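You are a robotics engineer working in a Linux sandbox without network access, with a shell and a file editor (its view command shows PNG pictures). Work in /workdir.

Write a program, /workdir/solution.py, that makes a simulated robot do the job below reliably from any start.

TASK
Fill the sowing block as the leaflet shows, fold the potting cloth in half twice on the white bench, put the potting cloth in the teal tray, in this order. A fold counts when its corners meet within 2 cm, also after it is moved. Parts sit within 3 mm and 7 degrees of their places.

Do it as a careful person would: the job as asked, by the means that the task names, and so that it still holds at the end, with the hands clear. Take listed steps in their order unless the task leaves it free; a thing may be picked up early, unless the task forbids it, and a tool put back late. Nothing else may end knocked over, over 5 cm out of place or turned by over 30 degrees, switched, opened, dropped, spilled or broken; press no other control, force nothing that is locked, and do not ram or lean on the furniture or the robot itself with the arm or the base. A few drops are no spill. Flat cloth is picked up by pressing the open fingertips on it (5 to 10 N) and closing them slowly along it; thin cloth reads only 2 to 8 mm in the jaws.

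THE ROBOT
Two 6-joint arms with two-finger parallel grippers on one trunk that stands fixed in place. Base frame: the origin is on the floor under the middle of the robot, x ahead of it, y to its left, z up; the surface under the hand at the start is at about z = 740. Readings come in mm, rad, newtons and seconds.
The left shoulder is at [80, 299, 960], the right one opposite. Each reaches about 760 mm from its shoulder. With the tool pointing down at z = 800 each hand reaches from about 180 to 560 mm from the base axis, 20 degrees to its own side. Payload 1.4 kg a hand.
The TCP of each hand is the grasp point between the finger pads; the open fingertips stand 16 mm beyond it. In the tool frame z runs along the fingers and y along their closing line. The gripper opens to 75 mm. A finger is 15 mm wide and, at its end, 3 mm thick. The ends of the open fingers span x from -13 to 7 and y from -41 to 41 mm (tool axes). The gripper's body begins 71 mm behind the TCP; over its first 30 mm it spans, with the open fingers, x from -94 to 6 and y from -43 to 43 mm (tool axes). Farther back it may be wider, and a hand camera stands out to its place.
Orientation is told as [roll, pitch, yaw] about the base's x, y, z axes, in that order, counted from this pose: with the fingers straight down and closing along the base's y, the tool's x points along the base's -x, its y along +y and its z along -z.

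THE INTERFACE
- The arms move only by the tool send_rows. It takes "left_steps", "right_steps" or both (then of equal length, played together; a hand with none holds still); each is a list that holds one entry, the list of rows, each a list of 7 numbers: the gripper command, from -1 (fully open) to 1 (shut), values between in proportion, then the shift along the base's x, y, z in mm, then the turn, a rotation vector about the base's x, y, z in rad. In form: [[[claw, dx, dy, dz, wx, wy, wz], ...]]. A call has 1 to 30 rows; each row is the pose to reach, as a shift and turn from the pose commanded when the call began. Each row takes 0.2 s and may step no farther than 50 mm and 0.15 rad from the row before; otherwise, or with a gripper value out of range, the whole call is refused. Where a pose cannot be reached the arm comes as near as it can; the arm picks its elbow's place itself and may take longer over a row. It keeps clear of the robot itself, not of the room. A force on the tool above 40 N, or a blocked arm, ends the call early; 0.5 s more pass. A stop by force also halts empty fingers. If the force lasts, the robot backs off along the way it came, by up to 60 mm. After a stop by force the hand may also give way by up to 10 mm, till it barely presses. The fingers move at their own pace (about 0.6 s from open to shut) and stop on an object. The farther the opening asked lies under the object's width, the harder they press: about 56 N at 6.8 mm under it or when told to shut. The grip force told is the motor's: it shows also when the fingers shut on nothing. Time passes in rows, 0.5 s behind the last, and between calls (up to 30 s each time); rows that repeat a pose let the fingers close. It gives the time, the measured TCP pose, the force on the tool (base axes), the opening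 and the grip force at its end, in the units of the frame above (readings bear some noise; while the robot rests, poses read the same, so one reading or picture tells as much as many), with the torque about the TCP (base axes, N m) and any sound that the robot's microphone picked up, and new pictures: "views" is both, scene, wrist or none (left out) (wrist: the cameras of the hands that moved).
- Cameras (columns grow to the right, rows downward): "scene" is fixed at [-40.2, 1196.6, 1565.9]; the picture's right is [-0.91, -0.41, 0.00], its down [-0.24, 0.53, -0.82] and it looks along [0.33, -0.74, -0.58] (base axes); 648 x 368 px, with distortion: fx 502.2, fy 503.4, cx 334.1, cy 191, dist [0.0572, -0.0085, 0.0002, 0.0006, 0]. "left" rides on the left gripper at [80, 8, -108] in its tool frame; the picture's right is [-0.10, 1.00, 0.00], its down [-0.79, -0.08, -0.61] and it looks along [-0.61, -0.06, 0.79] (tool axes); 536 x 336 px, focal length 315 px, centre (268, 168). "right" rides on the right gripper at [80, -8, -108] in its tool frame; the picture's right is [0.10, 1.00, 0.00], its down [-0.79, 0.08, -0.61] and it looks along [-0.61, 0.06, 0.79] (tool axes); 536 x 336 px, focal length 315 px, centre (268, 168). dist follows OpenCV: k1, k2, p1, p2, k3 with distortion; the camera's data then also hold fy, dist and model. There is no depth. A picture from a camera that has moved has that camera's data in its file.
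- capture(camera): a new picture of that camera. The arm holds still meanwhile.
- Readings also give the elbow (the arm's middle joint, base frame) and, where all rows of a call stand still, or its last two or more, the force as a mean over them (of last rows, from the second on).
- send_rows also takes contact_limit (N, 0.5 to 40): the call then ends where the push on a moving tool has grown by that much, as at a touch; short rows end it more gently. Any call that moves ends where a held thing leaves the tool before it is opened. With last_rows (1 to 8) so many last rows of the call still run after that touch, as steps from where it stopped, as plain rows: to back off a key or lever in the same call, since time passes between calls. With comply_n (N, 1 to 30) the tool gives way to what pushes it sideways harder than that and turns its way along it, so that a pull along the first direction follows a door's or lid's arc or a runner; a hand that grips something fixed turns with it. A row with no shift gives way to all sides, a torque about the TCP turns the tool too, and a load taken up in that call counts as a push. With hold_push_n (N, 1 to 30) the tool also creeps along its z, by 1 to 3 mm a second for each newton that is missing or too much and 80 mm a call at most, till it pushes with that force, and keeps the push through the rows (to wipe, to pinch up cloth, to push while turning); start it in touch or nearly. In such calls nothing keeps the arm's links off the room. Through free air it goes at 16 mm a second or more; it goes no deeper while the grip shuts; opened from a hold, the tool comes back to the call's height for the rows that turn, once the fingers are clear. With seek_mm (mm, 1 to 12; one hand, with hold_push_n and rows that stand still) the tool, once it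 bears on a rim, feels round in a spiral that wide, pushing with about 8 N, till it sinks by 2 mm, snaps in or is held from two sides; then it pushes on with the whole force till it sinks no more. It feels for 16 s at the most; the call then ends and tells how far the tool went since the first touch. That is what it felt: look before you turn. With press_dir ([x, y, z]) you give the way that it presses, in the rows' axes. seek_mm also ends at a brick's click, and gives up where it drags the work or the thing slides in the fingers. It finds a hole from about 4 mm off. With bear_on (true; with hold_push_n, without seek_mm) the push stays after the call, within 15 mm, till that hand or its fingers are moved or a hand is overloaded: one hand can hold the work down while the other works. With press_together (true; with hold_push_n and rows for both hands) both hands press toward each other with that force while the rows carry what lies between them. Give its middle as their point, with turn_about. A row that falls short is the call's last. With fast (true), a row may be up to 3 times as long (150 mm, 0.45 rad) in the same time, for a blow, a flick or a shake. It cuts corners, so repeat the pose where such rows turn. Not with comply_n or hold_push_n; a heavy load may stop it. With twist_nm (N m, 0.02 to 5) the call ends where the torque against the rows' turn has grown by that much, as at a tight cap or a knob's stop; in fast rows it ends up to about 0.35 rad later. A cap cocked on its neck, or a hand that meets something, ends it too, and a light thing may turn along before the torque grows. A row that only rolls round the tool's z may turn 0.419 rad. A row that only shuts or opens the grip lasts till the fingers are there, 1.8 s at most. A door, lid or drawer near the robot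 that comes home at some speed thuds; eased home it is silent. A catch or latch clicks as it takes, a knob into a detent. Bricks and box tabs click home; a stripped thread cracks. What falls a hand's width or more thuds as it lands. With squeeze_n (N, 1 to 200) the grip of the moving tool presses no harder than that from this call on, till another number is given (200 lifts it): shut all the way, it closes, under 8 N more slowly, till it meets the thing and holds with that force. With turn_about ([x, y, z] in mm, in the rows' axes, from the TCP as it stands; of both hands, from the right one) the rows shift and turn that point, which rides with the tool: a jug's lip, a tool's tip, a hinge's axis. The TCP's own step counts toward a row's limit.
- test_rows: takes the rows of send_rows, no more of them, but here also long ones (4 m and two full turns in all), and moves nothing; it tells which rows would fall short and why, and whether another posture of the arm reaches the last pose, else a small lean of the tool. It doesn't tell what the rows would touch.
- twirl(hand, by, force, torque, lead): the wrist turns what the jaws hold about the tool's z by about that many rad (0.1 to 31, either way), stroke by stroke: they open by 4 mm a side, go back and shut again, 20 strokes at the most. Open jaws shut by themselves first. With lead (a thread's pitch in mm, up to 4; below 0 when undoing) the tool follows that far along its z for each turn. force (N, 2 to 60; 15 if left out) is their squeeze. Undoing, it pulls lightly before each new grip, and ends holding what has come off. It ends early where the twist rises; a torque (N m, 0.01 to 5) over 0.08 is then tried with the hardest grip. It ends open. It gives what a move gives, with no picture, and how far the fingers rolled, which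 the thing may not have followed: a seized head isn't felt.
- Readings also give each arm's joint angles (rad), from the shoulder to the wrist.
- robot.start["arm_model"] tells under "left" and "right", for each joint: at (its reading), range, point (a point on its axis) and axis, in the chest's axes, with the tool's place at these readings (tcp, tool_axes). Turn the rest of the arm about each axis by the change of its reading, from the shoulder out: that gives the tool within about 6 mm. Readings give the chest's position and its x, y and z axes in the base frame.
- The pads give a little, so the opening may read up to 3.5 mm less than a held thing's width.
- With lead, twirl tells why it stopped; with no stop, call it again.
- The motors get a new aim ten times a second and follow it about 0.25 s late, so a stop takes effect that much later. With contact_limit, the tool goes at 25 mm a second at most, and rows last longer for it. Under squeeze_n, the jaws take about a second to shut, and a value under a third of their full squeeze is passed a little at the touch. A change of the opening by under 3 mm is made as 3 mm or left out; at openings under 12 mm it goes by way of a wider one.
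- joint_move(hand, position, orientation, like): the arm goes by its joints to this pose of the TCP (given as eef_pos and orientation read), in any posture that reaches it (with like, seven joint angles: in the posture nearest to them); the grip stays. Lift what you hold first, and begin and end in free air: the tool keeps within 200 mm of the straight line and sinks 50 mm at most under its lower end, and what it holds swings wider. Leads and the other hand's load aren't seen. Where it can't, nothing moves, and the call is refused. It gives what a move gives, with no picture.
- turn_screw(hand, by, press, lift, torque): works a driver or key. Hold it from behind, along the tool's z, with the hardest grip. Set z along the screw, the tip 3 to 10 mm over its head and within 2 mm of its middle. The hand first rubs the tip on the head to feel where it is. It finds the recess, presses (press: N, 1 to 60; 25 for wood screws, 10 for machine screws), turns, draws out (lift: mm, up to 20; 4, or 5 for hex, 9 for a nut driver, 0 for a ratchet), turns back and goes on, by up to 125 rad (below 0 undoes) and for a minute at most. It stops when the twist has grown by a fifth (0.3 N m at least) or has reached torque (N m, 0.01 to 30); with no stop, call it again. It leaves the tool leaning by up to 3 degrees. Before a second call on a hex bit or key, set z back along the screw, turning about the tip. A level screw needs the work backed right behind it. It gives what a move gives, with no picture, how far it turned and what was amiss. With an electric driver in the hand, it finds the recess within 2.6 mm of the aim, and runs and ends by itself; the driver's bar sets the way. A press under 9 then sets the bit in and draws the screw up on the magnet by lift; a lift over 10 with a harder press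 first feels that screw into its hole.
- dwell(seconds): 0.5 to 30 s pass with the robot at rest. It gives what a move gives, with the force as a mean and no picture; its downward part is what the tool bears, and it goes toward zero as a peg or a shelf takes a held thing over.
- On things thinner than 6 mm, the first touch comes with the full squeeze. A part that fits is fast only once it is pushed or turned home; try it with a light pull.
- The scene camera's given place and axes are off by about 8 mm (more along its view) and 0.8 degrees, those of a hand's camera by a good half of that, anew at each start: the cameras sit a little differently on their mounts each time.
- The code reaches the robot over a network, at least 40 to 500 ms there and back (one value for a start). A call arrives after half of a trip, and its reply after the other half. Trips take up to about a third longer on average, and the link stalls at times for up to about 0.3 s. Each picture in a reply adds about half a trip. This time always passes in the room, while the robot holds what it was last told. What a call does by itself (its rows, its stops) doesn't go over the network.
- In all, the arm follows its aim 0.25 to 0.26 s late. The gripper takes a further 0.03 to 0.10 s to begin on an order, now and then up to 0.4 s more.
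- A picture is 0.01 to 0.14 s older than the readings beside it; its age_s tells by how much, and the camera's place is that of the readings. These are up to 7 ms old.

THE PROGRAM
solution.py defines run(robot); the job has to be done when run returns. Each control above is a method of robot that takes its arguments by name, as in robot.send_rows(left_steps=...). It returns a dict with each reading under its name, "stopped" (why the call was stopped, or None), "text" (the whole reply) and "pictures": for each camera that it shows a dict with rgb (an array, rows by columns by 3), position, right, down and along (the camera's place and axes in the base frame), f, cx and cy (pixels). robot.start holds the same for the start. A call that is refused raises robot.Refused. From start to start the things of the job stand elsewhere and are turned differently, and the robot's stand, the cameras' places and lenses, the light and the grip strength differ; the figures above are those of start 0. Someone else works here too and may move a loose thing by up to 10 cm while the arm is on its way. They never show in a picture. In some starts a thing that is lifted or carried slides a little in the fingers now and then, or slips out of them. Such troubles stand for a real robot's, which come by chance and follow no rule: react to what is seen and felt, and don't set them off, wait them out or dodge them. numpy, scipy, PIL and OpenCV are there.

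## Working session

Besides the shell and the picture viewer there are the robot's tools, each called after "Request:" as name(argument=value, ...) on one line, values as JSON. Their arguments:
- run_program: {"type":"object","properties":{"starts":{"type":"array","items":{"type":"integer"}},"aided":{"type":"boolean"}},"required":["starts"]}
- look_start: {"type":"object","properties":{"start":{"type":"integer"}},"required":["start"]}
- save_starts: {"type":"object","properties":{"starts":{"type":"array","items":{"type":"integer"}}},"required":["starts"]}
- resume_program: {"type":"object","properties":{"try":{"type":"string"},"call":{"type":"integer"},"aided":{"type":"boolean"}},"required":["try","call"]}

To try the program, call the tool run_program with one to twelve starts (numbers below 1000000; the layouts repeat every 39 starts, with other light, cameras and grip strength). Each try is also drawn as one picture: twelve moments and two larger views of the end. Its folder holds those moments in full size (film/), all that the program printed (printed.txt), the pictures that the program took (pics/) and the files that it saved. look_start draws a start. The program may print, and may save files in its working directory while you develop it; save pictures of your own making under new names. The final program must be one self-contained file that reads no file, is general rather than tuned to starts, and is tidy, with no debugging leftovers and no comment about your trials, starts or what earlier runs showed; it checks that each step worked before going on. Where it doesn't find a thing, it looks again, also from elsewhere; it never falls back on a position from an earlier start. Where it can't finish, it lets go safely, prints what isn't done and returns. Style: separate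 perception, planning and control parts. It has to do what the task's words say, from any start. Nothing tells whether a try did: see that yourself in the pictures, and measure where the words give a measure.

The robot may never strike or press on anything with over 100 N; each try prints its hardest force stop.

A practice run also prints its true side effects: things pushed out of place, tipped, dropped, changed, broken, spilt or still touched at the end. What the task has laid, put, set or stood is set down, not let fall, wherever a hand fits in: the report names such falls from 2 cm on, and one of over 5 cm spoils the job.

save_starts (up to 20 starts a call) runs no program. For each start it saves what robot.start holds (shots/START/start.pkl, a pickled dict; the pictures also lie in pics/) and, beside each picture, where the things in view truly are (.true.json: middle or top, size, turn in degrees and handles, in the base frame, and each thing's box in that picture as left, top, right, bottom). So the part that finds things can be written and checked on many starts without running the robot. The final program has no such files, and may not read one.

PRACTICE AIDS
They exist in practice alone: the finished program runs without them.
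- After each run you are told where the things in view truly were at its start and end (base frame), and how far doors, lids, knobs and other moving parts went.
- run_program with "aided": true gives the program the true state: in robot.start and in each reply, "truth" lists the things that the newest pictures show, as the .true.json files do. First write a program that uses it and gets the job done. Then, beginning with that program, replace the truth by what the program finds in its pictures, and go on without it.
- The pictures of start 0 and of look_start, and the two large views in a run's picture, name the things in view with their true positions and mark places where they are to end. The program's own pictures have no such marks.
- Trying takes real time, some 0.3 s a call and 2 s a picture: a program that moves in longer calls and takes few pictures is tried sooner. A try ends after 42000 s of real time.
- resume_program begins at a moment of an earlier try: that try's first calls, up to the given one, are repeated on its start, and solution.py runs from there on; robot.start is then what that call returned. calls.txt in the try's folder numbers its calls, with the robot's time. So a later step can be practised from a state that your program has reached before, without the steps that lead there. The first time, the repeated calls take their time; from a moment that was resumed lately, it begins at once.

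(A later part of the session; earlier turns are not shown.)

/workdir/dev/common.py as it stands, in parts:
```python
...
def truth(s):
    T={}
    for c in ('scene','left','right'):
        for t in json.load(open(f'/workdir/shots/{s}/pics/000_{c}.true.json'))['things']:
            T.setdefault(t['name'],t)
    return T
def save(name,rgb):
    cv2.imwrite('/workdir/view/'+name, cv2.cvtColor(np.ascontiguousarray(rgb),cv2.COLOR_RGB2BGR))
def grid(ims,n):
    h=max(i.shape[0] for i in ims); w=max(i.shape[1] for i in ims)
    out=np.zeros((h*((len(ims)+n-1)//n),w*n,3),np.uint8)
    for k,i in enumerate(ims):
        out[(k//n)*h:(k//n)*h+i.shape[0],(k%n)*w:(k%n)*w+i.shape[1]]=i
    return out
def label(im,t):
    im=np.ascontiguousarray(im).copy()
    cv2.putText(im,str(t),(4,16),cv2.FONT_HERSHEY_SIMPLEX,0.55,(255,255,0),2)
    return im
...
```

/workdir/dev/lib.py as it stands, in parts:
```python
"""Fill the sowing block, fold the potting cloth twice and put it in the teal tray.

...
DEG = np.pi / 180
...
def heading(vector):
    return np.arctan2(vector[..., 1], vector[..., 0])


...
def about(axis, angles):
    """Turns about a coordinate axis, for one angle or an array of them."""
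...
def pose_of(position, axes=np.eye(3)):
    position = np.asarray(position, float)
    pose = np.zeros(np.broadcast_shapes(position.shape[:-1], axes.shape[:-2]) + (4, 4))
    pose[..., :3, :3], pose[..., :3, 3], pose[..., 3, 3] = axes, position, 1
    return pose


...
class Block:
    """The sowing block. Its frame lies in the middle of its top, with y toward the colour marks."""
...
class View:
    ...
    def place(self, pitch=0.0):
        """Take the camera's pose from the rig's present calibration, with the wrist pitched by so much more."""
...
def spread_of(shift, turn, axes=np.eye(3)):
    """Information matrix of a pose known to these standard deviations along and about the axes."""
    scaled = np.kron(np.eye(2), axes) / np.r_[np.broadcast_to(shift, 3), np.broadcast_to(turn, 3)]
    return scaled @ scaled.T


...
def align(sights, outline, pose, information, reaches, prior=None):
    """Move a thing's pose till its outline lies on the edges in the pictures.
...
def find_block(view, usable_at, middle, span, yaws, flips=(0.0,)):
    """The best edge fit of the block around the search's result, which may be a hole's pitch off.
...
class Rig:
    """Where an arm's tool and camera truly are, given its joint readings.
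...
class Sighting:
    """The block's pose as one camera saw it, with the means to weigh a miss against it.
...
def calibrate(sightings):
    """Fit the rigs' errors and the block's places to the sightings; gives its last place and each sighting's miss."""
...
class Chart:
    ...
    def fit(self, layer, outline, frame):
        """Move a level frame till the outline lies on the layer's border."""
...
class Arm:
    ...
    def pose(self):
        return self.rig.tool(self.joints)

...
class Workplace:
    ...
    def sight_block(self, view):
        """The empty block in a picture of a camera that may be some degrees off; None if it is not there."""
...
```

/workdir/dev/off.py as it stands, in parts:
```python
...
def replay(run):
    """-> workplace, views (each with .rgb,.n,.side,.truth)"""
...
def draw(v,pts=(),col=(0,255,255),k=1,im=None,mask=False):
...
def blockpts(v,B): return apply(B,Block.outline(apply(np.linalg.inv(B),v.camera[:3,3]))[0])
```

```bash
cd /workdir; cat src/40_plan.py src/60_control.py
```

```text
# ======================================================================================================
# Planning: reach, clearance, ways and viewpoints
# ======================================================================================================

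CARRY_HEIGHT = 850.0


def reachable(kinematics, joints):
    return ((joints > kinematics.LIMITS[:, 0]) & (joints < kinematics.LIMITS[:, 1])).all(-1)


def segment_distance(points, start, end):
    span = end - start
    share = np.clip(((points - start) * span).sum(-1) / (span * span).sum(-1), 0, 1)
    return np.linalg.norm(points - start - span * share[..., None], axis=-1)


def body_clearance(kinematics, joints, gap=45.0):
    """Room between the hand and the robot's trunk and the arm's own links."""
    fingers = [[x, side * (gap / 2 + y), z, radius] for side in (1, -1)
               for x, y, z, radius in ((0, 0, 10, 6), (0, 4, -18, 6), (-5, 12, -55, 11), (-9, 8, -80, 15), (-79, 8, -77, 15))]
    balls = np.array([*fingers, [90, 0, -122, 22], [45, 0, -122, 8], [-44, 0, -115, 36]])
    centres = apply(kinematics.forward(joints), balls[:, :3])
    chain = kinematics.chain(joints)[..., None, :]
    trunk = np.linalg.norm(np.maximum(np.abs(centres - TRUNK_MIDDLE) - TRUNK_HALF, 0), axis=-1)
    foot = segment_distance(centres, kinematics.base - 100 * UP, kinematics.base) - 38
    upper = segment_distance(centres, chain[..., 0, :, :], chain[..., 1, :, :]) - 42
    fore = segment_distance(centres, chain[..., 1, :, :], chain[..., 2, :, :]) - 38
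    return (np.minimum.reduce([trunk, foot, upper, fore]) - balls[:, 3]).min(-1)


def arm_balls(kinematics, joints):
    """Centres and radii of balls that cover the forearm, the wrist, the hand and its camera."""
    hand = np.array([[-44, 0, -126, 48], [-79, 30, -85, 22], [-79, -30, -85, 22], [-9, 55, -80, 18], [-9, -55, -80, 18],
                     [90, 0, -122, 22], [45, 0, -122, 10], [-20, 0, -35, 32]])
    chain = kinematics.chain(joints)
    wrist = pose_of(chain[..., 3, :], about(2, joints[..., 0]) @ about(1, joints[..., 1:4].sum(-1)))
    forearm = chain[..., 2:3, :] + np.array([[0], [0.25], [0.5], [0.75], [1]]) * (chain[..., 1:2, :] - chain[..., 2:3, :])
    centres = np.concatenate([apply(kinematics.forward(joints), hand[:, :3]), apply(wrist, [[-55, 0, -10]]), forearm], -2)
    return centres, np.r_[hand[:, 3], 43, 57, 45, 50, 58, 62]


def room_between(one, other):
    """Room between two sets of balls."""
    apart = np.linalg.norm(one[0][..., :, None, :] - other[0][..., None, :, :], axis=-1)
    return (apart - one[1][:, None] - other[1]).min((-1, -2))


def joint_way(kinematics, start, end, step=40.0):
    """Evenly spaced joint values after start up to end, in steps that one row can take."""
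    poses = kinematics.forward(np.linspace(start, end, 13))
    shift = np.linalg.norm(np.diff(poses[:, :3, 3], axis=0), axis=1).max()
    turn = np.linalg.norm(rotvec(poses[1:, :3, :3] @ np.swapaxes(poses[:-1, :3, :3], 1, 2)), axis=1).max()
    return np.linspace(start, end, int(12 * max(shift / step, turn / 0.125)) + 2)[1:]


class Lookouts:
    """Postures of an arm from which its camera looks down on the bench from a safe height."""

    def __init__(self, rig):
        self.rig, kinematics = rig, rig.kinematics
        side = np.sign(kinematics.base[1])
        table = grid_of(np.arange(220, 541, 53), side * np.arange(-40, 641, 68), (895, 940, 985, 1030),
                        np.arange(-120, 121, 20) * DEG, np.arange(-22, 45, 11) * DEG)
        joints = kinematics.inverse(tool_pose(table[:, :3], table[:, 3], table[:, 4]))
        joints = joints[reachable(kinematics, joints) & (joints[:, 2] > 0.5)]
        self.joints = joints[body_clearance(kinematics, joints) > 35]

    def sight(self, points, gap, postures=None, load=(), steep=0.55):
        """For each posture and point: 1 if seen from close by, less from afar or at a slant, 0 if hidden."""
        lens, cameras = self.rig.lens, self.rig.tool(self.joints if postures is None else postures) @ self.rig.mount
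        seen = sample(lens.free_of(self.rig.mount, [*Hand.hulls(gap), *load], 18), lens.project(cameras, points))
        rays = cameras[:, None, :3, 3] - points
        distance = np.linalg.norm(rays, axis=2)
        behind_trunk = (points[:, 0] + rays[..., 0] * (860 - points[:, 2]) / rays[..., 2]) < 178
        for hull in load:
            seen *= apply(cameras @ np.linalg.inv(self.rig.mount), hull)[..., 2:].min(1) > CARRY_HEIGHT - 6
        return seen * ~behind_trunk * soft(distance, 800, 330) * soft(rays[..., 2] / distance, 0.3, steep)

    def covering(self, points, gap, count, taken=(), load=(), steep=0.55):
        """Postures that together show the points best, each unlike the others and those taken before."""
        sight, need, chosen = self.sight(points, gap, load=load, steep=steep), np.ones(len(points)), list(taken)
        for _ in range(count):
            novelty = np.ones(len(sight))
            for joints in chosen:
                novelty *= 1 - 0.7 * np.exp(-((self.joints - joints)**2).sum(1))
            best = (sight @ need * novelty).argmax()
            need *= 1 - 0.65 * sight[best]
            chosen.append(self.joints[best])
        return chosen[len(taken):]

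    def near(self, points, gap, joints, load=()):
        """The given posture if it shows the points well, or else a similar one that does."""
        postures = np.r_[[joints], self.joints]
        apart = np.linalg.norm((postures - joints) * [2, 1.5, 1, 1, 1.5, 0.7], axis=1)
        rating = self.sight(points, gap, postures, load).mean(1) - 0.2 * apart - 0.15 * (apart > 0)
        return postures[rating.argmax()]

    def spread(self, points, gap, count, taken):
        """Postures that show nearly all of the points and lie far apart in the joints."""
        sight = self.sight(points, gap).mean(1)
        pool, chosen = self.joints[sight > 0.72 * sight.max()], list(taken)
        for _ in range(count):
            apart = np.linalg.norm((pool[:, None] - np.array(chosen)) * [1.5, 1.5, 1, 1, 1.5, 0.7], axis=2)
            chosen.append(pool[apart.min(1).argmax()])
        return chosen[len(taken):]


def shortest_tour(start, stops):
    stops, tour = list(stops), [start]
    while stops:
        tour.append(stops.pop(int(np.argmin([np.abs(stop - tour[-1]).max() for stop in stops]))))
    return tour[1:]


def high_way(kinematics, start, end, load=(), other=None):
    """Joint values from one raised posture to another, bowed to keep hand and load up and off the other arm's balls."""
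    way, balls = joint_way(kinematics, start, end), np.array([*Hand.balls(40), *([*point, 0] for hull in load for point in hull)])
    bow = np.sin(np.linspace(0, np.pi, len(way) + 1)[1:, None])
    best = (-np.inf, way)
    for aside, back, out in itertools.product((0, 0.15, 0.35), (0, 0.1, 0.2, 0.35), (0, 0.25, 0.5)):
        trial = way + bow * [aside * np.sign(kinematics.base[1]), -back, 0, -out, 0, 0]
        height = (apply(kinematics.forward(trial), balls[:, :3])[..., 2] - balls[:, 3]).min(1)
        room = min(height.min() - min(CARRY_HEIGHT, height[0], height[-1]) + 2, body_clearance(kinematics, trial).min() - 20, 0)
        if other is not None:
            apart = room_between(arm_balls(kinematics, trial), other)
            room = min(room, apart.min() - min(30, apart[0], apart[-1]) + 2)
        if room > best[0]:
            best = (room, trial)
        if room == 0:
            break
    stops = np.r_[[start], best[1]]
    return np.concatenate([joint_way(kinematics, a, b, 48) for a, b in zip(stops, stops[1:])])


# ======================================================================================================
# Control
# ======================================================================================================

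class Arm:
    """One arm's readings and commands. The command leads the wanted joints by the lag that friction causes.

    The load is a list of hulls in the tool frame.
    """

    FRICTION = np.array([1.5, 4.0, 2.0, 0.7, 1.0, 1.2]) / 1000
    STIFFNESS = np.array([80.0, 80.0, 80.0, 12.0, 12.0, 12.0]) * 1000

    def __init__(self, start, side):
        self.side, self.rig = side, Rig(start, side)
        self.kinematics = self.rig.kinematics
        self.touching = True
        self.read(start)
        self.take_stock()
        self.opening, self.load = self.gap, []

    def read(self, reply):
        self.joints = self.kinematics.inverse(read_pose(reply, self.side))
        self.gap = reply[self.side + "_finger_gap"]
        self.force = np.array(reply[self.side + "_contact_force"])
        if not self.touching:
            self.lag = self.command - self.joints

    def take_stock(self):
        """Go on from where the arm stands, as the robot does after a call that ended early."""
        self.command, self.lag, self.drift = self.joints, np.zeros(6), np.zeros(6)

    @property
    def pose(self):
        return self.rig.tool(self.joints)

    @property
    def balls(self):
        return arm_balls(self.kinematics, self.joints)

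    @property
    def wanted(self):
        return self.command - self.lag

    @property
    def goal(self):
        return self.rig.tool(self.wanted)

    def bearing(self, joints, force):
        """How far the soft joints must be led past their values for the fingertips to press down with a force."""
        def height(values):
            return apply(self.kinematics.forward(values), Hand.TIP * UP)[..., 2]

        return force * (height(joints)[..., None] - height(joints[..., None, :] + 1e-4 * np.eye(6))) / 1e-4 / self.STIFFNESS

    def rows(self, commands, gaps):
        origin = self.kinematics.forward(self.command)
        return [[float(np.clip(1 - 2 * gap / Hand.OPEN, -1, 1)), *map(float, twist_between(origin, pose))]
                for pose, gap in zip(self.kinematics.forward(commands), gaps)]


class Body:
    """Moves the arms and takes their pictures."""

    def __init__(self, robot):
        self.robot = robot
        self.left, self.right = self.arms = Arm(robot.start, "left"), Arm(robot.start, "right")

    def other(self, arm):
        return self.right if arm is self.left else self.left

    def read(self, reply):
        for arm in self.arms:
            arm.read(reply)
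        return reply

    @staticmethod
    def in_rows(ways):
        """The ways at one length, with joint values put in where a step is too long for a row."""
        count = max(len(way) for way in ways.values())
        full = np.array([np.r_[[arm.wanted], way, np.repeat(way[-1:], count - len(way), 0)] for arm, way in ways.items()])
        poses = np.array([arm.kinematics.forward(way + arm.lag) for arm, way in zip(ways, full)])
        steps = twist_between(poses[:, :-1].reshape(-1, 4, 4), poses[:, 1:].reshape(-1, 4, 4)).reshape(len(ways), count, 2, 3)
        parts = (np.linalg.norm(steps, axis=3) / [44, 0.135]).max((0, 2)).astype(int) + 1
        full = np.concatenate([np.linspace(full[:, k], full[:, k + 1], part + 1)[1:] for k, part in enumerate(parts)])
        ways = {arm: full[:, k] for k, arm in enumerate(ways)}
        return (ways, count) if len(full) == count else Body.in_rows(ways)

    def play(self, ways, gaps=None, rest=0, touching=False, **options):
        """Lead arms through wanted joint values while their fingers go evenly to new gaps.

        Tells whether all rows ran. In free air the lag is measured anew at the end.
        """
        ways, count = self.in_rows(ways)
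        tracks = {}
        for arm, way in ways.items():
            way = np.r_[way, np.repeat(way[-1:], rest, 0)]
            ahead = way[np.minimum(np.arange(len(way)) + 1, len(way) - 1)] - np.r_[[arm.wanted], way[:-1]]
            lags = []
            for step in ahead:
                drift = np.where(np.abs(step) > 0.0004, np.sign(step), arm.drift)
                arm.lag, arm.drift = arm.lag + arm.FRICTION * (drift - arm.drift), drift
                lags.append(arm.lag)
            gap = (gaps or {}).get(arm, arm.opening)
            tracks[arm] = way + lags, np.interp(np.arange(1, len(way) + 1), [0, count], [arm.opening, gap])
        for first in range(0, count + rest, 30):
            part = {arm: (commands[first:first + 30], widths[first:first + 30]) for arm, (commands, widths) in tracks.items()}
            steps = {arm.side + "_steps": [arm.rows(*part[arm])] for arm in part}
            reply = self.robot.send_rows(views="none", **steps, **options)
            for arm, (commands, widths) in part.items():
                arm.command, arm.opening, arm.touching = commands[-1], widths[-1], touching
            self.read(reply)
            if reply["stopped"] or "out of reach" in reply["text"]:
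                for arm in part:
                    arm.take_stock()
                return False
        return True

    def allows(self, arm, poses):
        """Whether the robot finds these tool poses within its reach and clear of itself."""
        rows = arm.rows(arm.rig.joints_for(poses), [arm.opening] * len(poses))
        return "short" not in self.robot.test_rows(**{arm.side + "_steps": [rows]})["text"]

    def follow_all(self, courses, step=30.0, gaps=None, **options):
        """Move tools in straight lines through equally many poses each, in step with each other."""
        stops = np.array([[arm.goal, *poses] for arm, poses in courses.items()])
        lines = np.concatenate([poses_between(stops[:, k], stops[:, k + 1], step) for k in range(stops.shape[1] - 1)])
        return self.play({arm: arm.rig.joints_for(lines[:, k]) for k, arm in enumerate(courses)}, gaps, **options)

    def follow(self, arm, poses, step=30.0, **options):
        return self.follow_all({arm: poses}, step, **options)

    def travel(self, arm, joints, gap=None):
        """Go from one raised posture to another."""
        if np.abs(joints - arm.wanted).max() < 0.02 and gap in (None, arm.opening):
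            return True
        way = high_way(arm.kinematics, arm.wanted, joints, arm.load, self.other(arm).balls)
        return self.play({arm: way}, None if gap is None else {arm: gap}, rest=1)

    def settle(self, arm, pose, point, across=0.6, upright=2.0, tries=6):
        """Correct the arm till a point that rides with the tool is where the pose puts it; tells whether it is.

        Small level misses are left to the wrist, whose friction throws the tool off least.
        """
        for _ in range(tries):
            miss = apply(arm.pose, point) - apply(pose, point)
            say('   settle',miss,twist_between(pose,arm.pose)[3:]/DEG)  # DEV
            if np.hypot(*miss[:2]) < across and abs(miss[2]) < upright:
                return True
            steps = np.eye(6)[3:5] * 0.001
            slopes = (apply(arm.rig.tool(arm.joints + steps), point) - apply(arm.pose, point)).T
            turns = np.linalg.solve(slopes[:2], -0.85 * miss[:2])
            if abs(miss[2] + slopes[2] @ turns) < upright and np.abs(turns).max() < 25:
                self.play({arm: (arm.wanted + turns @ steps)[None]}, rest=1)
            else:
                self.follow(arm, [nudged(arm.pose, 0.8 * twist_between(arm.pose, pose))], 3.0, rest=1)
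        return False

    def grip(self, arm, gap, force=200):
        """Open or shut the fingers, and tell the gap that they reach."""
        self.play({arm: arm.wanted[None]}, {arm: gap}, rest=1, touching=True, squeeze_n=force)
        return arm.gap

    def look(self, arm):
        """A picture taken at rest."""
        for _ in range(3):
            before = arm.pose
            self.read(self.robot.dwell(seconds=0.5))
            if np.abs(twist_between(before, arm.pose) * [1, 1, 1, 150, 150, 150]).max() < 1.0:
                break
        other = [centre + radius * grid_of(*[[-1, 1]] * 3) for centre, radius in zip(*self.other(arm).balls)]
        return View(self.robot.capture(camera=arm.side)["pictures"][arm.side], arm.rig, arm.joints, arm.gap, arm.load, other)
```

```bash
cd /workdir/dev; cat > u1.py <<'E'
from off import *
run=sys.argv[1]
W,V=replay(run)
ims=[]
for v in V:
    if v.side=='right':
        t=v.truth['sowing block']; 
        B=pose_of([*t['middle'][:2],Block.TOP] if 'middle' in t else [*t['top'][:2],Block.TOP],about(2,t['turn']*DEG))
        ims.append(label(draw(v,blockpts(v,B)),str(v.n)))
        print(v.n,v.joints.round(2))
print(t)
save(grid(ims[:12],3),'a')
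E
cat common.py; python3 u1.py 096_start137
```

```text
import pickle, json, numpy as np, cv2
def load(s):
    return pickle.load(open(f'/workdir/shots/{s}/start.pkl','rb'))
def truth(s):
    T={}
    for c in ('scene','left','right'):
        for t in json.load(open(f'/workdir/shots/{s}/pics/000_{c}.true.json'))['things']:
            T.setdefault(t['name'],t)
    return T
def save(name,rgb):
    cv2.imwrite('/workdir/view/'+name, cv2.cvtColor(np.ascontiguousarray(rgb),cv2.COLOR_RGB2BGR))
def grid(ims,n):
    h=max(i.shape[0] for i in ims); w=max(i.shape[1] for i in ims)
    out=np.zeros((h*((len(ims)+n-1)//n),w*n,3),np.uint8)
    for k,i in enumerate(ims):
        out[(k//n)*h:(k//n)*h+i.shape[0],(k%n)*w:(k%n)*w+i.shape[1]]=i
    return out
def label(im,t):
    im=np.ascontiguousarray(im).copy()
    cv2.putText(im,str(t),(4,16),cv2.FONT_HERSHEY_SIMPLEX,0.55,(255,255,0),2)
    return im
from scipy.spatial.transform import Rotation as Rot
def up(i,k): return cv2.resize(np.ascontiguousarray(i),None,fx=k,fy=k,interpolation=cv2.INTER_CUBIC)
def rlog(d): return pickle.load(open(f'/workdir/runs/{d}/log.pkl','rb'))
def calls(d):
    f=open(f'/workdir/runs/{d}/log.pkl','rb'); out=[]
    while True:
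        try: out.append(pickle.load(f))
        except Exception: return out
def scatter(x,y,c=None,xl=None,yl=None,title='',size=260,step=None):
    x,y=np.asarray(x,float),np.asarray(y,float); xl=xl or (x.min(),x.max()); yl=yl or (y.min(),y.max()); im=np.full((size,size,3),255,np.uint8)
    f=lambda a,b:(int((a-xl[0])/(xl[1]-xl[0])*size),int(size-(b-yl[0])/(yl[1]-yl[0])*size))
    if step:
        for a in np.arange(np.ceil(xl[0]/step)*step,xl[1],step): cv2.line(im,f(a,yl[0]),f(a,yl[1]),(225,)*3 if a else (120,)*3)
        for a in np.arange(np.ceil(yl[0]/step)*step,yl[1],step): cv2.line(im,f(xl[0],a),f(xl[1],a),(225,)*3 if a else (120,)*3)
    c=np.zeros(len(x)) if c is None else (np.asarray(c,float)-np.min(c))/(np.ptp(c)+1e-9)
    for a,b,k in zip(x,y,c): cv2.circle(im,f(a,b),2,(int(255*k),0,int(255*(1-k))),-1)
    cv2.rectangle(im,(0,0),(size-1,size-1),(0,0,0)); cv2.putText(im,title,(4,14),0,.45,(0,0,0)); return imTraceback (most recent call last):
  File "/workdir/dev/u1.py", line 8, in <module>
    B=pose_of([*t['middle'][:2],Block.TOP] if 'middle' in t else [*t['top'][:2],Block.TOP],about(2,t['turn']*DEG))
                                                                   ~^^^^^^^
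KeyError: 'top'
```

```bash
cd /workdir/dev; python3 -c "
from common import *
print(truth(0)['sowing block'])"; grep -l "sowing block" t*.py | head -3; grep -h "sowing block" t*.py | head -3 | cut -c1-300
```

```text
{'name': 'sowing block', 'centre': [530.0, 283.0, 754.0], 'size': [256.0, 116.0, 28.0], 'yaw': -99.0, 'tilt': 0, 'foot_top_z': [740.0, 768.0], 'box': [228, 176, 323, 248]}
t10.py
t11.py
t20.py
  W,V=replay(run); b=W.T['sowing block']; G=W.block@np.linalg.inv(pose_of([*b['centre'][:2],768],about(2,b['yaw']*DEG)))
    b=W.T['sowing block']; return W.block@np.linalg.inv(pose_of([*b['centre'][:2],768],about(2,b['yaw']*DEG)))
T=V[-1].truth['sowing block']; B=pose_of([T['centre'][0],T['centre'][1],Block.TOP],about(2,T['yaw']*DEG)); print(T)
```

```bash
cd /workdir/dev; cat > u1.py <<'E'
from off import *
run=sys.argv[1]
W,V=replay(run)
ims=[]
for v in V:
    if v.side==sys.argv[2]:
        b=v.truth['sowing block']; B=pose_of([*b['centre'][:2],768],about(2,b['yaw']*DEG))
        ims.append(label(draw(v,blockpts(v,B)),str(v.n)))
        print(v.n,v.joints.round(2),b['centre'],b['yaw'])
save('a.png',grid(ims[:12],3))
E
python3 u1.py 096_start137 right
```

```text
26 [ 0.6   0.74  0.54  1.7  -0.35 -1.12] [619.0, 312.0, 754.0] -78.0
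29 [ 0.75  0.47  1.04  1.17 -0.34 -0.57] [619.0, 312.0, 754.0] -78.0
32 [ 0.92  0.67  0.64  1.65 -0.09 -0.48] [619.0, 312.0, 754.0] -78.0
35 [0.65 0.59 0.81 1.38 0.11 0.28] [619.0, 312.0, 754.0] -78.0
38 [0.91 0.57 0.68 1.51 0.44 0.82] [619.0, 312.0, 754.0] -78.0
41 [0.82 0.43 1.18 0.83 0.33 0.36] [619.0, 312.0, 754.0] -78.0
44 [ 0.6   0.74  0.86  0.77 -0.08 -0.07] [619.0, 312.0, 754.0] -78.0
47 [0.75 0.38 1.09 0.91 0.04 0.03] [619.0, 312.0, 754.0] -78.0
50 [0.88 0.47 0.84 1.32 0.28 0.45] [619.0, 312.0, 754.0] -78.0
53 [0.77 0.86 0.51 1.48 0.26 0.73] [619.0, 312.0, 754.0] -78.0
56 [ 0.67  0.77  0.56  1.24 -0.01 -0.01] [619.0, 312.0, 754.0] -78.0
59 [ 0.71  0.84  0.54  1.45 -0.24 -0.65] [619.0, 312.0, 754.0] -78.0
62 [ 0.56  0.73  0.68  1.17 -0.54 -0.67] [619.0, 312.0, 754.0] -78.0
65 [ 0.61  0.61  0.72  1.09 -0.3  -0.33] [619.0, 312.0, 754.0] -78.0
68 [ 0.71  0.64  0.57  1.37 -0.18 -0.29] [619.0, 312.0, 754.0] -78.0
71 [ 0.67  0.57  0.81  1.   -0.02 -0.02] [619.0, 312.0, 754.0] -78.0
74 [0.73 0.58 0.96 0.87 0.26 0.28] [619.0, 312.0, 754.0] -78.0
77 [0.71 0.77 0.72 1.1  0.19 0.31] [619.0, 312.0, 754.0] -78.0
80 [0.79 0.65 0.58 1.38 0.24 0.38] [619.0, 312.0, 754.0] -78.0
83 [0.66 0.41 0.94 1.24 0.17 0.27] [619.0, 312.0, 754.0] -78.0
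86 [ 0.49  0.61  0.73  1.04 -0.14 -0.15] [619.0, 312.0, 754.0] -78.0
89 [ 0.68  0.42  1.03  0.97 -0.25 -0.27] [619.0, 312.0, 754.0] -78.0
92 [ 0.78  0.61  0.93  1.27 -0.23 -0.58] [619.0, 312.0, 754.0] -78.0
95 [ 0.67  0.66  0.72  1.31 -0.36 -0.64] [619.0, 312.0, 754.0] -78.0
98 [ 0.65  0.82  0.58  1.66 -0.18 -1.09] [619.0, 312.0, 754.0] -78.0
```

View /workdir/view/a.png

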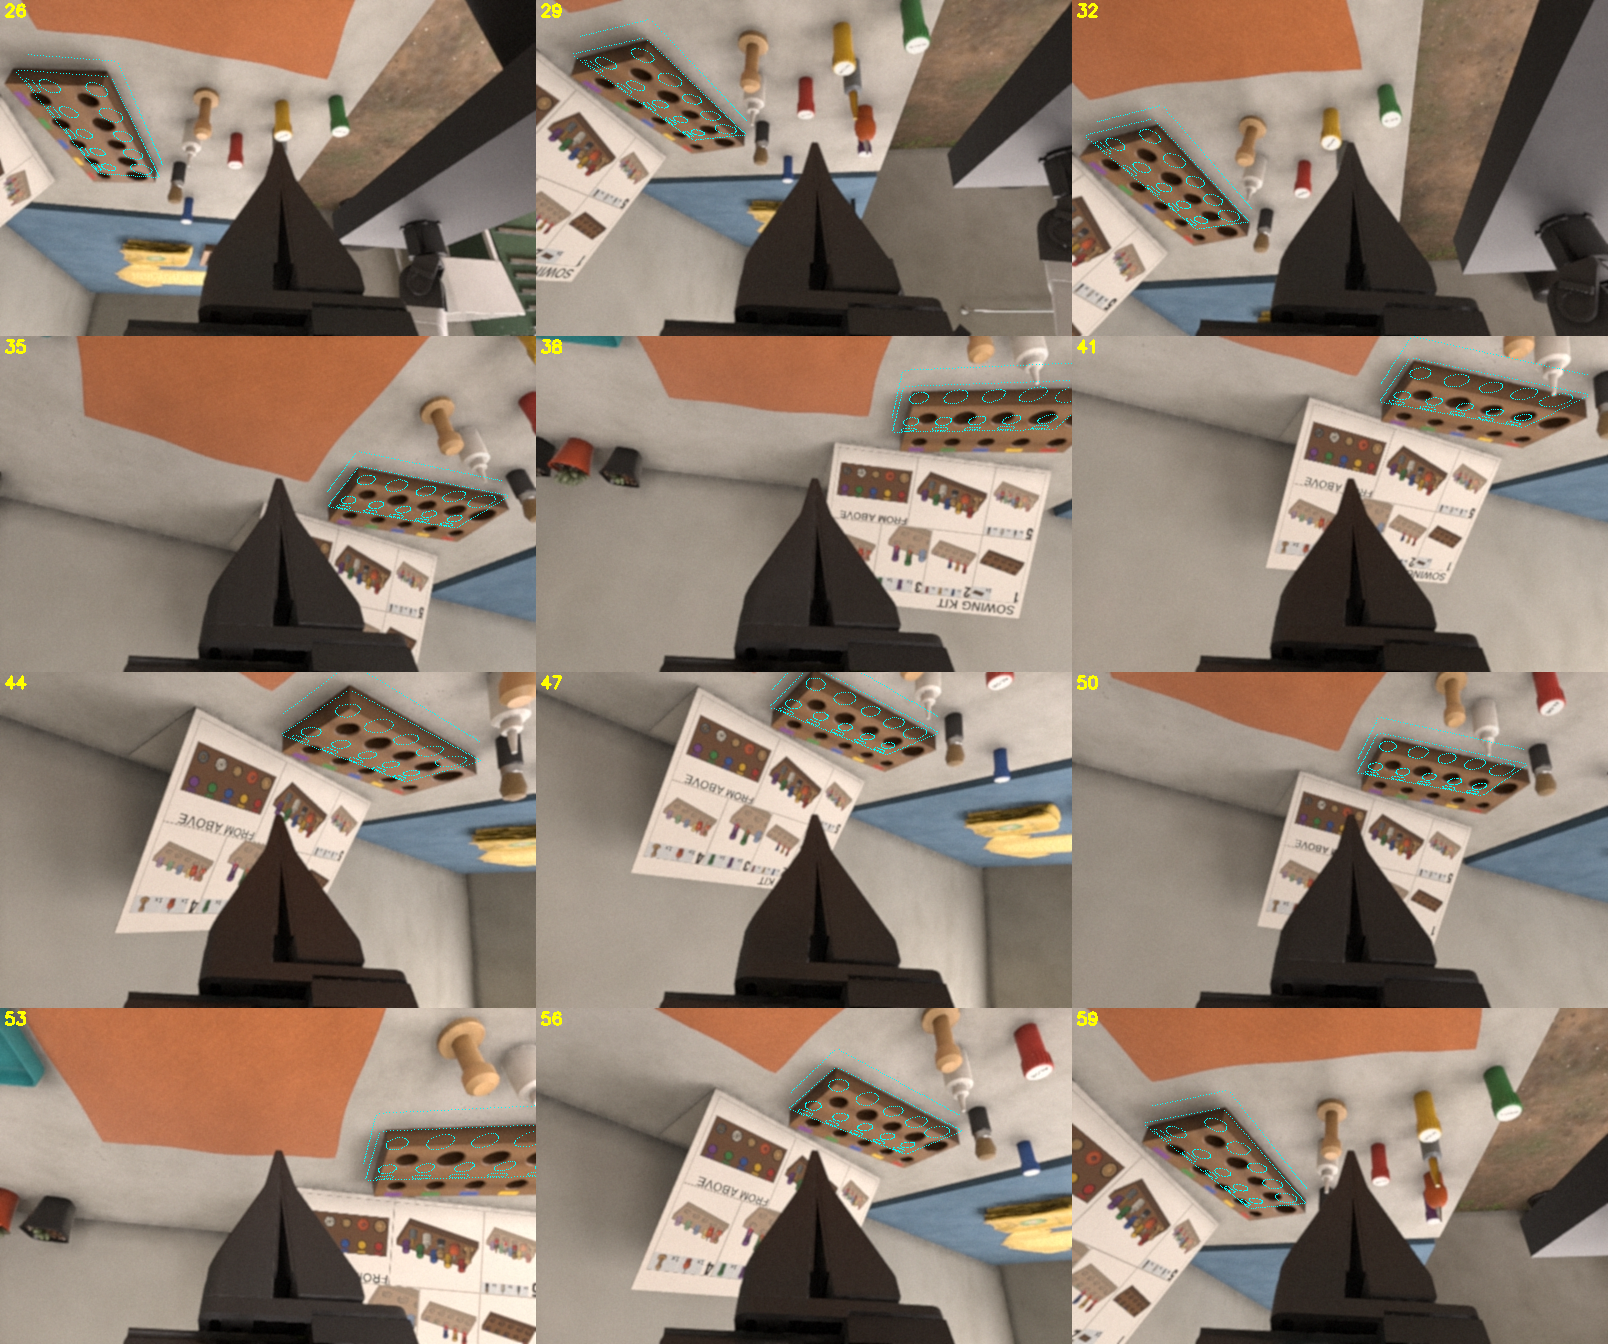

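```bash
cd /workdir/dev; cat > u2.py <<'E'
from off import *
run=sys.argv[1]
W,V=replay(run)
ims=[]
b=V[1].truth['sowing block']; B=pose_of([*b['centre'][:2],768],about(2,b['yaw']*DEG))
for v in V:
    if v.side==sys.argv[2] and len(ims)<12:
        F=[]
        v.place(); F.append((0,align([(v, v.free)], Block.outline, B, spread_of(25, 4 * DEG), (9, 6, 4, 3, 2, 1.5))))
        yaws = heading(B[:3, 0]) + np.arange(-12, 13, 3) * DEG
        for p in (0,4,-4,8,-8):
            v.place(p*DEG); F.append((p,find_block(v, lambda pose: v.free, B[:2, 3], 60, yaws)))
        print(v.n,[(p,round(float(f.support),2),f.count) for p,f in F])
        p,f=max(F,key=lambda x:x[1].support); v.place(p*DEG)
        ims.append(label(draw(v,blockpts(v,f.pose)),'%d %.2f'%(v.n,f.support)))
save('a.png',grid(ims[:12],3))
E
python3 u2.py 096_start137 right; cp ../view/a.png ../view/b.png;  python3 u2.py 096_start145 right
```

```text
26 [(0, 0.25, 699), (0, 0.69, 699), (4, 0.7, 699), (-4, 0.22, 699), (8, 0.17, 584), (-8, 0.27, 699)]
29 [(0, 0.23, 699), (0, 0.65, 699), (4, 0.64, 699), (-4, 0.3, 699), (8, 0.19, 699), (-8, 0.09, 397)]
32 [(0, 0.25, 699), (0, 0.63, 699), (4, 0.63, 699), (-4, 0.3, 699), (8, 0.63, 699), (-8, 0.09, 699)]
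35 [(0, 0.28, 699), (0, 0.64, 699), (4, 0.64, 699), (-4, 0.31, 699), (8, 0.64, 699), (-8, 0.08, 603)]
38 [(0, 0.3, 662), (0, 0.64, 621), (4, 0.66, 619), (-4, 0.27, 603), (8, 0.66, 618), (-8, 0.12, 274)]
41 [(0, 0.35, 699), (0, 0.29, 690), (4, 0.71, 699), (-4, 0.26, 699), (8, 0.65, 699), (-8, 0.0, 18)]
44 [(0, 0.19, 683), (0, 0.69, 699), (4, 0.69, 699), (-4, 0.26, 681), (8, 0.17, 697), (-8, 0.11, 247)]
47 [(0, 0.3, 650), (0, 0.58, 690), (4, 0.61, 690), (-4, 0.27, 636), (8, 0.63, 690), (-8, 0.28, 247)]
50 [(0, 0.34, 699), (0, 0.62, 699), (4, 0.63, 699), (-4, 0.31, 699), (8, 0.63, 699), (-8, 0.13, 467)]
53 [(0, 0.27, 511), (0, 0.57, 385), (4, 0.68, 505), (-4, 0.27, 610), (8, 0.68, 505), (-8, 0.13, 227)]
56 [(0, 0.22, 699), (0, 0.63, 699), (4, 0.63, 699), (-4, 0.31, 699), (8, 0.63, 699), (-8, 0.07, 425)]
59 [(0, 0.24, 699), (0, 0.67, 699), (4, 0.67, 699), (-4, 0.3, 699), (8, 0.67, 699), (-8, 0.23, 699)]
26 [(0, 0.63, 635), (0, 0.63, 635), (4, 0.64, 635), (-4, 0.34, 470), (8, 0.31, 618), (-8, 0.28, 460)]
29 [(0, 0.55, 699), (0, 0.62, 699), (4, 0.51, 699), (-4, 0.29, 699), (8, 0.18, 699), (-8, 0.19, 512)]
32 [(0, 0.65, 617), (0, 0.62, 617), (4, 0.61, 617), (-4, 0.35, 690), (8, 0.32, 453), (-8, 0.24, 699)]
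35 [(0, 0.68, 699), (0, 0.63, 699), (4, 0.4, 699), (-4, 0.2, 699), (8, 0.31, 699), (-8, 0.2, 699)]
38 [(0, 0.67, 691), (0, 0.67, 691), (4, 0.41, 699), (-4, 0.2, 400), (8, 0.18, 693), (-8, 0.27, 244)]
41 [(0, 0.7, 699), (0, 0.69, 699), (4, 0.68, 699), (-4, 0.39, 699), (8, 0.19, 699), (-8, 0.22, 699)]
44 [(0, 0.73, 497), (0, 0.75, 497), (4, 0.75, 497), (-4, 0.35, 627), (8, 0.53, 127), (-8, 0.22, 604)]
48 [(0, 0.53, 699), (0, 0.53, 699), (4, 0.54, 699), (-4, 0.35, 699), (8, 0.22, 471), (-8, 0.25, 699)]
51 [(0, 0.3, 681), (0, 0.65, 699), (4, 0.65, 699), (-4, 0.29, 694), (8, 0.22, 237), (-8, 0.22, 472)]
54 [(0, 0.61, 684), (0, 0.59, 684), (4, 0.59, 684), (-4, 0.31, 470), (8, 0.28, 635), (-8, 0.25, 284)]
57 [(0, 0.55, 699), (0, 0.65, 699), (4, 0.66, 699), (-4, 0.38, 699), (8, 0.21, 699), (-8, 0.22, 699)]
60 [(0, 0.61, 699), (0, 0.61, 699), (4, 0.6, 699), (-4, 0.44, 699), (8, 0.22, 699), (-8, 0.17, 294)]
```

View /workdir/view/a.png

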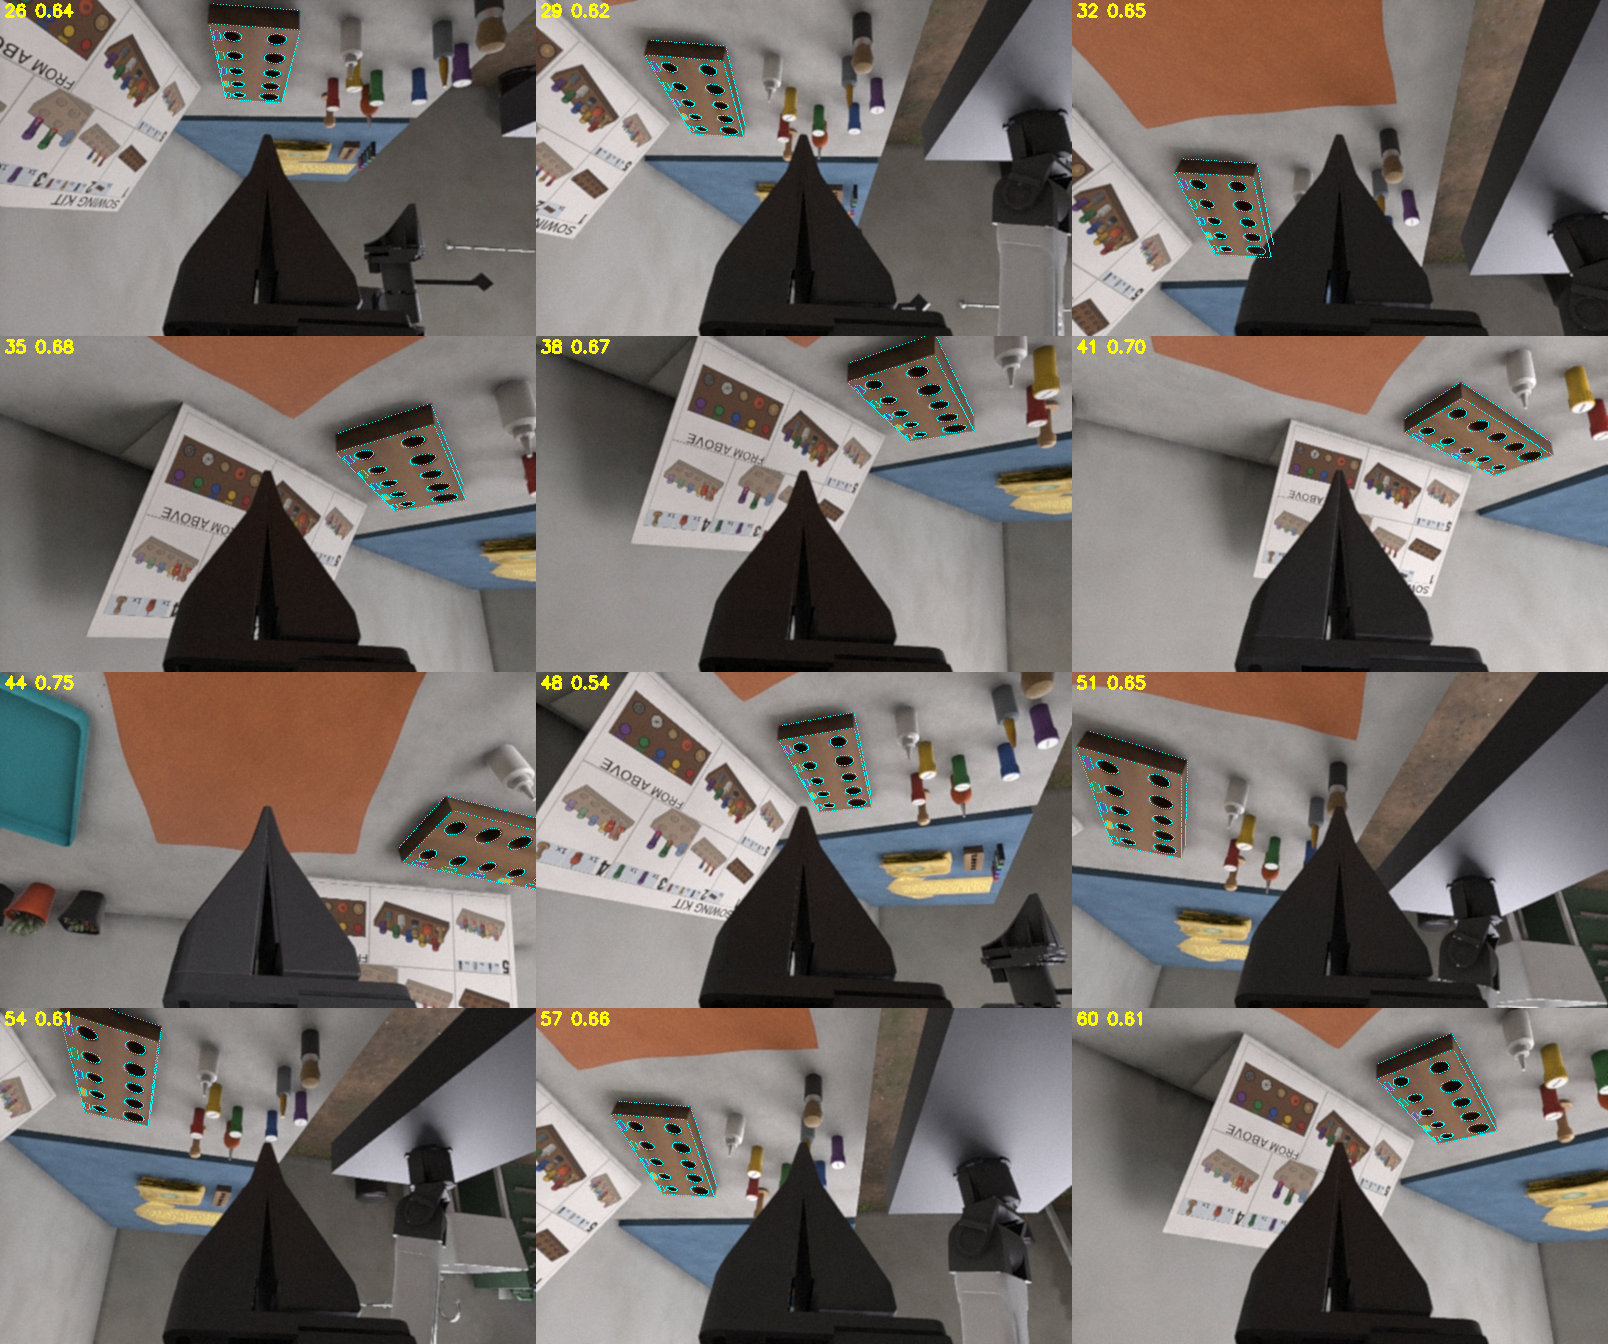

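```bash
cd /workdir/dev; cat ../runs/096_start145/pics/034_right.json; echo; cat ../runs/096_start137/pics/032_right.json; echo; cat > u3.py <<'E'
from off import *
for run in sys.argv[1:]:
  W,V=replay(run)
  b=[v.truth['sowing block'] for v in V if 'sowing block' in v.truth][0]; B=pose_of([*b['centre'][:2],768],about(2,b['yaw']*DEG))
  for side in('left','right'):
    out=[]
    for v in [v for v in V if v.side==side][:5]:
        F=[]
        yaws = heading(B[:3, 0]) + np.arange(-6, 7, 3) * DEG
        for p in (0,4,-4):
            v.place(p*DEG); F.append((p,find_block(v, lambda pose: v.free, B[:2, 3], 60, yaws)))
        p,f=max(F,key=lambda x:x[1].support); v.place(p*DEG)
        f0=v.lens.focal; r=[]
        for k in (0.94,0.97,1,1.03,1.06):
            v.lens.focal=f0*k
            g=np.linalg.inv(v.camera)@f.pose; g[2,3]*=k
            r.append(align([(v,v.free)],Block.outline,v.camera@g,spread_of(25,4*DEG),(4,3,2,2,1.5)).support)
        v.lens.focal=f0; out.append(r)
    print(run,side,f0,np.mean(out,0))
E
python3 u3.py 096_start145 096_start137 096_start144 096_start141
```

```text
{"position": [469.5, -90.1, 1006.6], "right": [-0.9921, 0.1066, -0.0661], "down": [-0.0506, 0.1429, 0.9884], "along": [0.1148, 0.984, -0.1364], "f": 315.3, "cx": 268.0, "cy": 168.0, "age_s": 0.045}
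{"position": [458.1, -137.4, 1054.6], "right": [-0.9633, -0.2657, -0.04], "down": [-0.1673, 0.4764, 0.8632], "along": [-0.2104, 0.8382, -0.5033], "f": 315.3, "cx": 268.0, "cy": 168.0, "age_s": 0.088}
096_start145 left 315.3 [0.8  0.84 0.86 0.86 0.85]
096_start145 right 315.3 [0.66 0.66 0.65 0.64 0.63]
096_start137 left 315.3 [0.91 0.92 0.93 0.93 0.91]
096_start137 right 315.3 [0.66 0.65 0.65 0.65 0.64]
096_start144 left 315.3 [0.91 0.93 0.93 0.92 0.9 ]
096_start144 right 315.3 [0.83 0.85 0.85 0.85 0.85]
096_start141 left 315.3 [0.79 0.83 0.85 0.84 0.81]
096_start141 right 315.3 [0.91 0.93 0.93 0.93 0.92]
```

```bash
cd /workdir/dev; cat > u4.py <<'E'
from off import *
run=sys.argv[1]
W,V=replay(run); W.block=None
for a in W.body.arms: a.rig.errors=Rig.USUAL
S=[];ims=[]
for v in V:
    if v.n>int(sys.argv[2]): break
    v.place(); fit=W.sight_block(v)
    if fit is None: print(v.n,None); continue
    ims.append(label(draw(v,blockpts(v,fit.pose)),'%d %.2f'%(v.n,fit.support)))
    S.append(Sighting(v,fit,S[-1].stay if S else 0)); W.block,m=calibrate(S)
    if m[-1]>7 and len(S)>1: S[-1].stay+=1; W.block,m=calibrate(S)
    print(v.n,round(fit.support,2),fit.count,fit.pose[:3,3],fit.pose[:3,2],m[-1].round(1),W.block[:2,3])
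save('a.png',grid(ims[-3:],3))
E
python3 u4.py 096_start145 42
```

```text
4 0.86 635 [551.47 394.28 761.68] [ 0.04 -0.02  1.  ] 0.2 [558.82 392.92]
7 0.91 670 [558.85 391.84 767.74] [-0.   -0.01  1.  ] 1.0 [559.64 393.54]
10 0.84 612 [558.47 394.1  768.49] [-0.01 -0.    1.  ] 1.3 [559.51 392.9 ]
13 0.89 699 [559.62 393.5  767.04] [-0.  0.  1.] 0.8 [559.37 392.84]
16 0.81 699 [561.23 391.33 767.68] [ 0. -0.  1.] 1.7 [559.65 393.22]
19 0.75 583 [558.74 394.83 768.7 ] [-0.01 -0.    1.  ] 1.4 [559.53 393.48]
22 0.74 599 [558.39 391.32 770.94] [0.01 0.   1.  ] 3.4 [559.33 393.49]
26 None
29 None
32 0.86 481 [621.28 565.76 744.08] [0.04 0.45 0.89] 147.0 [633.17 583.42]
35 None
38 0.82 699 [627.12 620.22 742.09] [0.33 0.18 0.93] 115.4 [625.75 626.2 ]
41 0.84 690 [635.64 624.82 764.36] [0.32 0.18 0.93] 138.9 [637.07 651.99]
```

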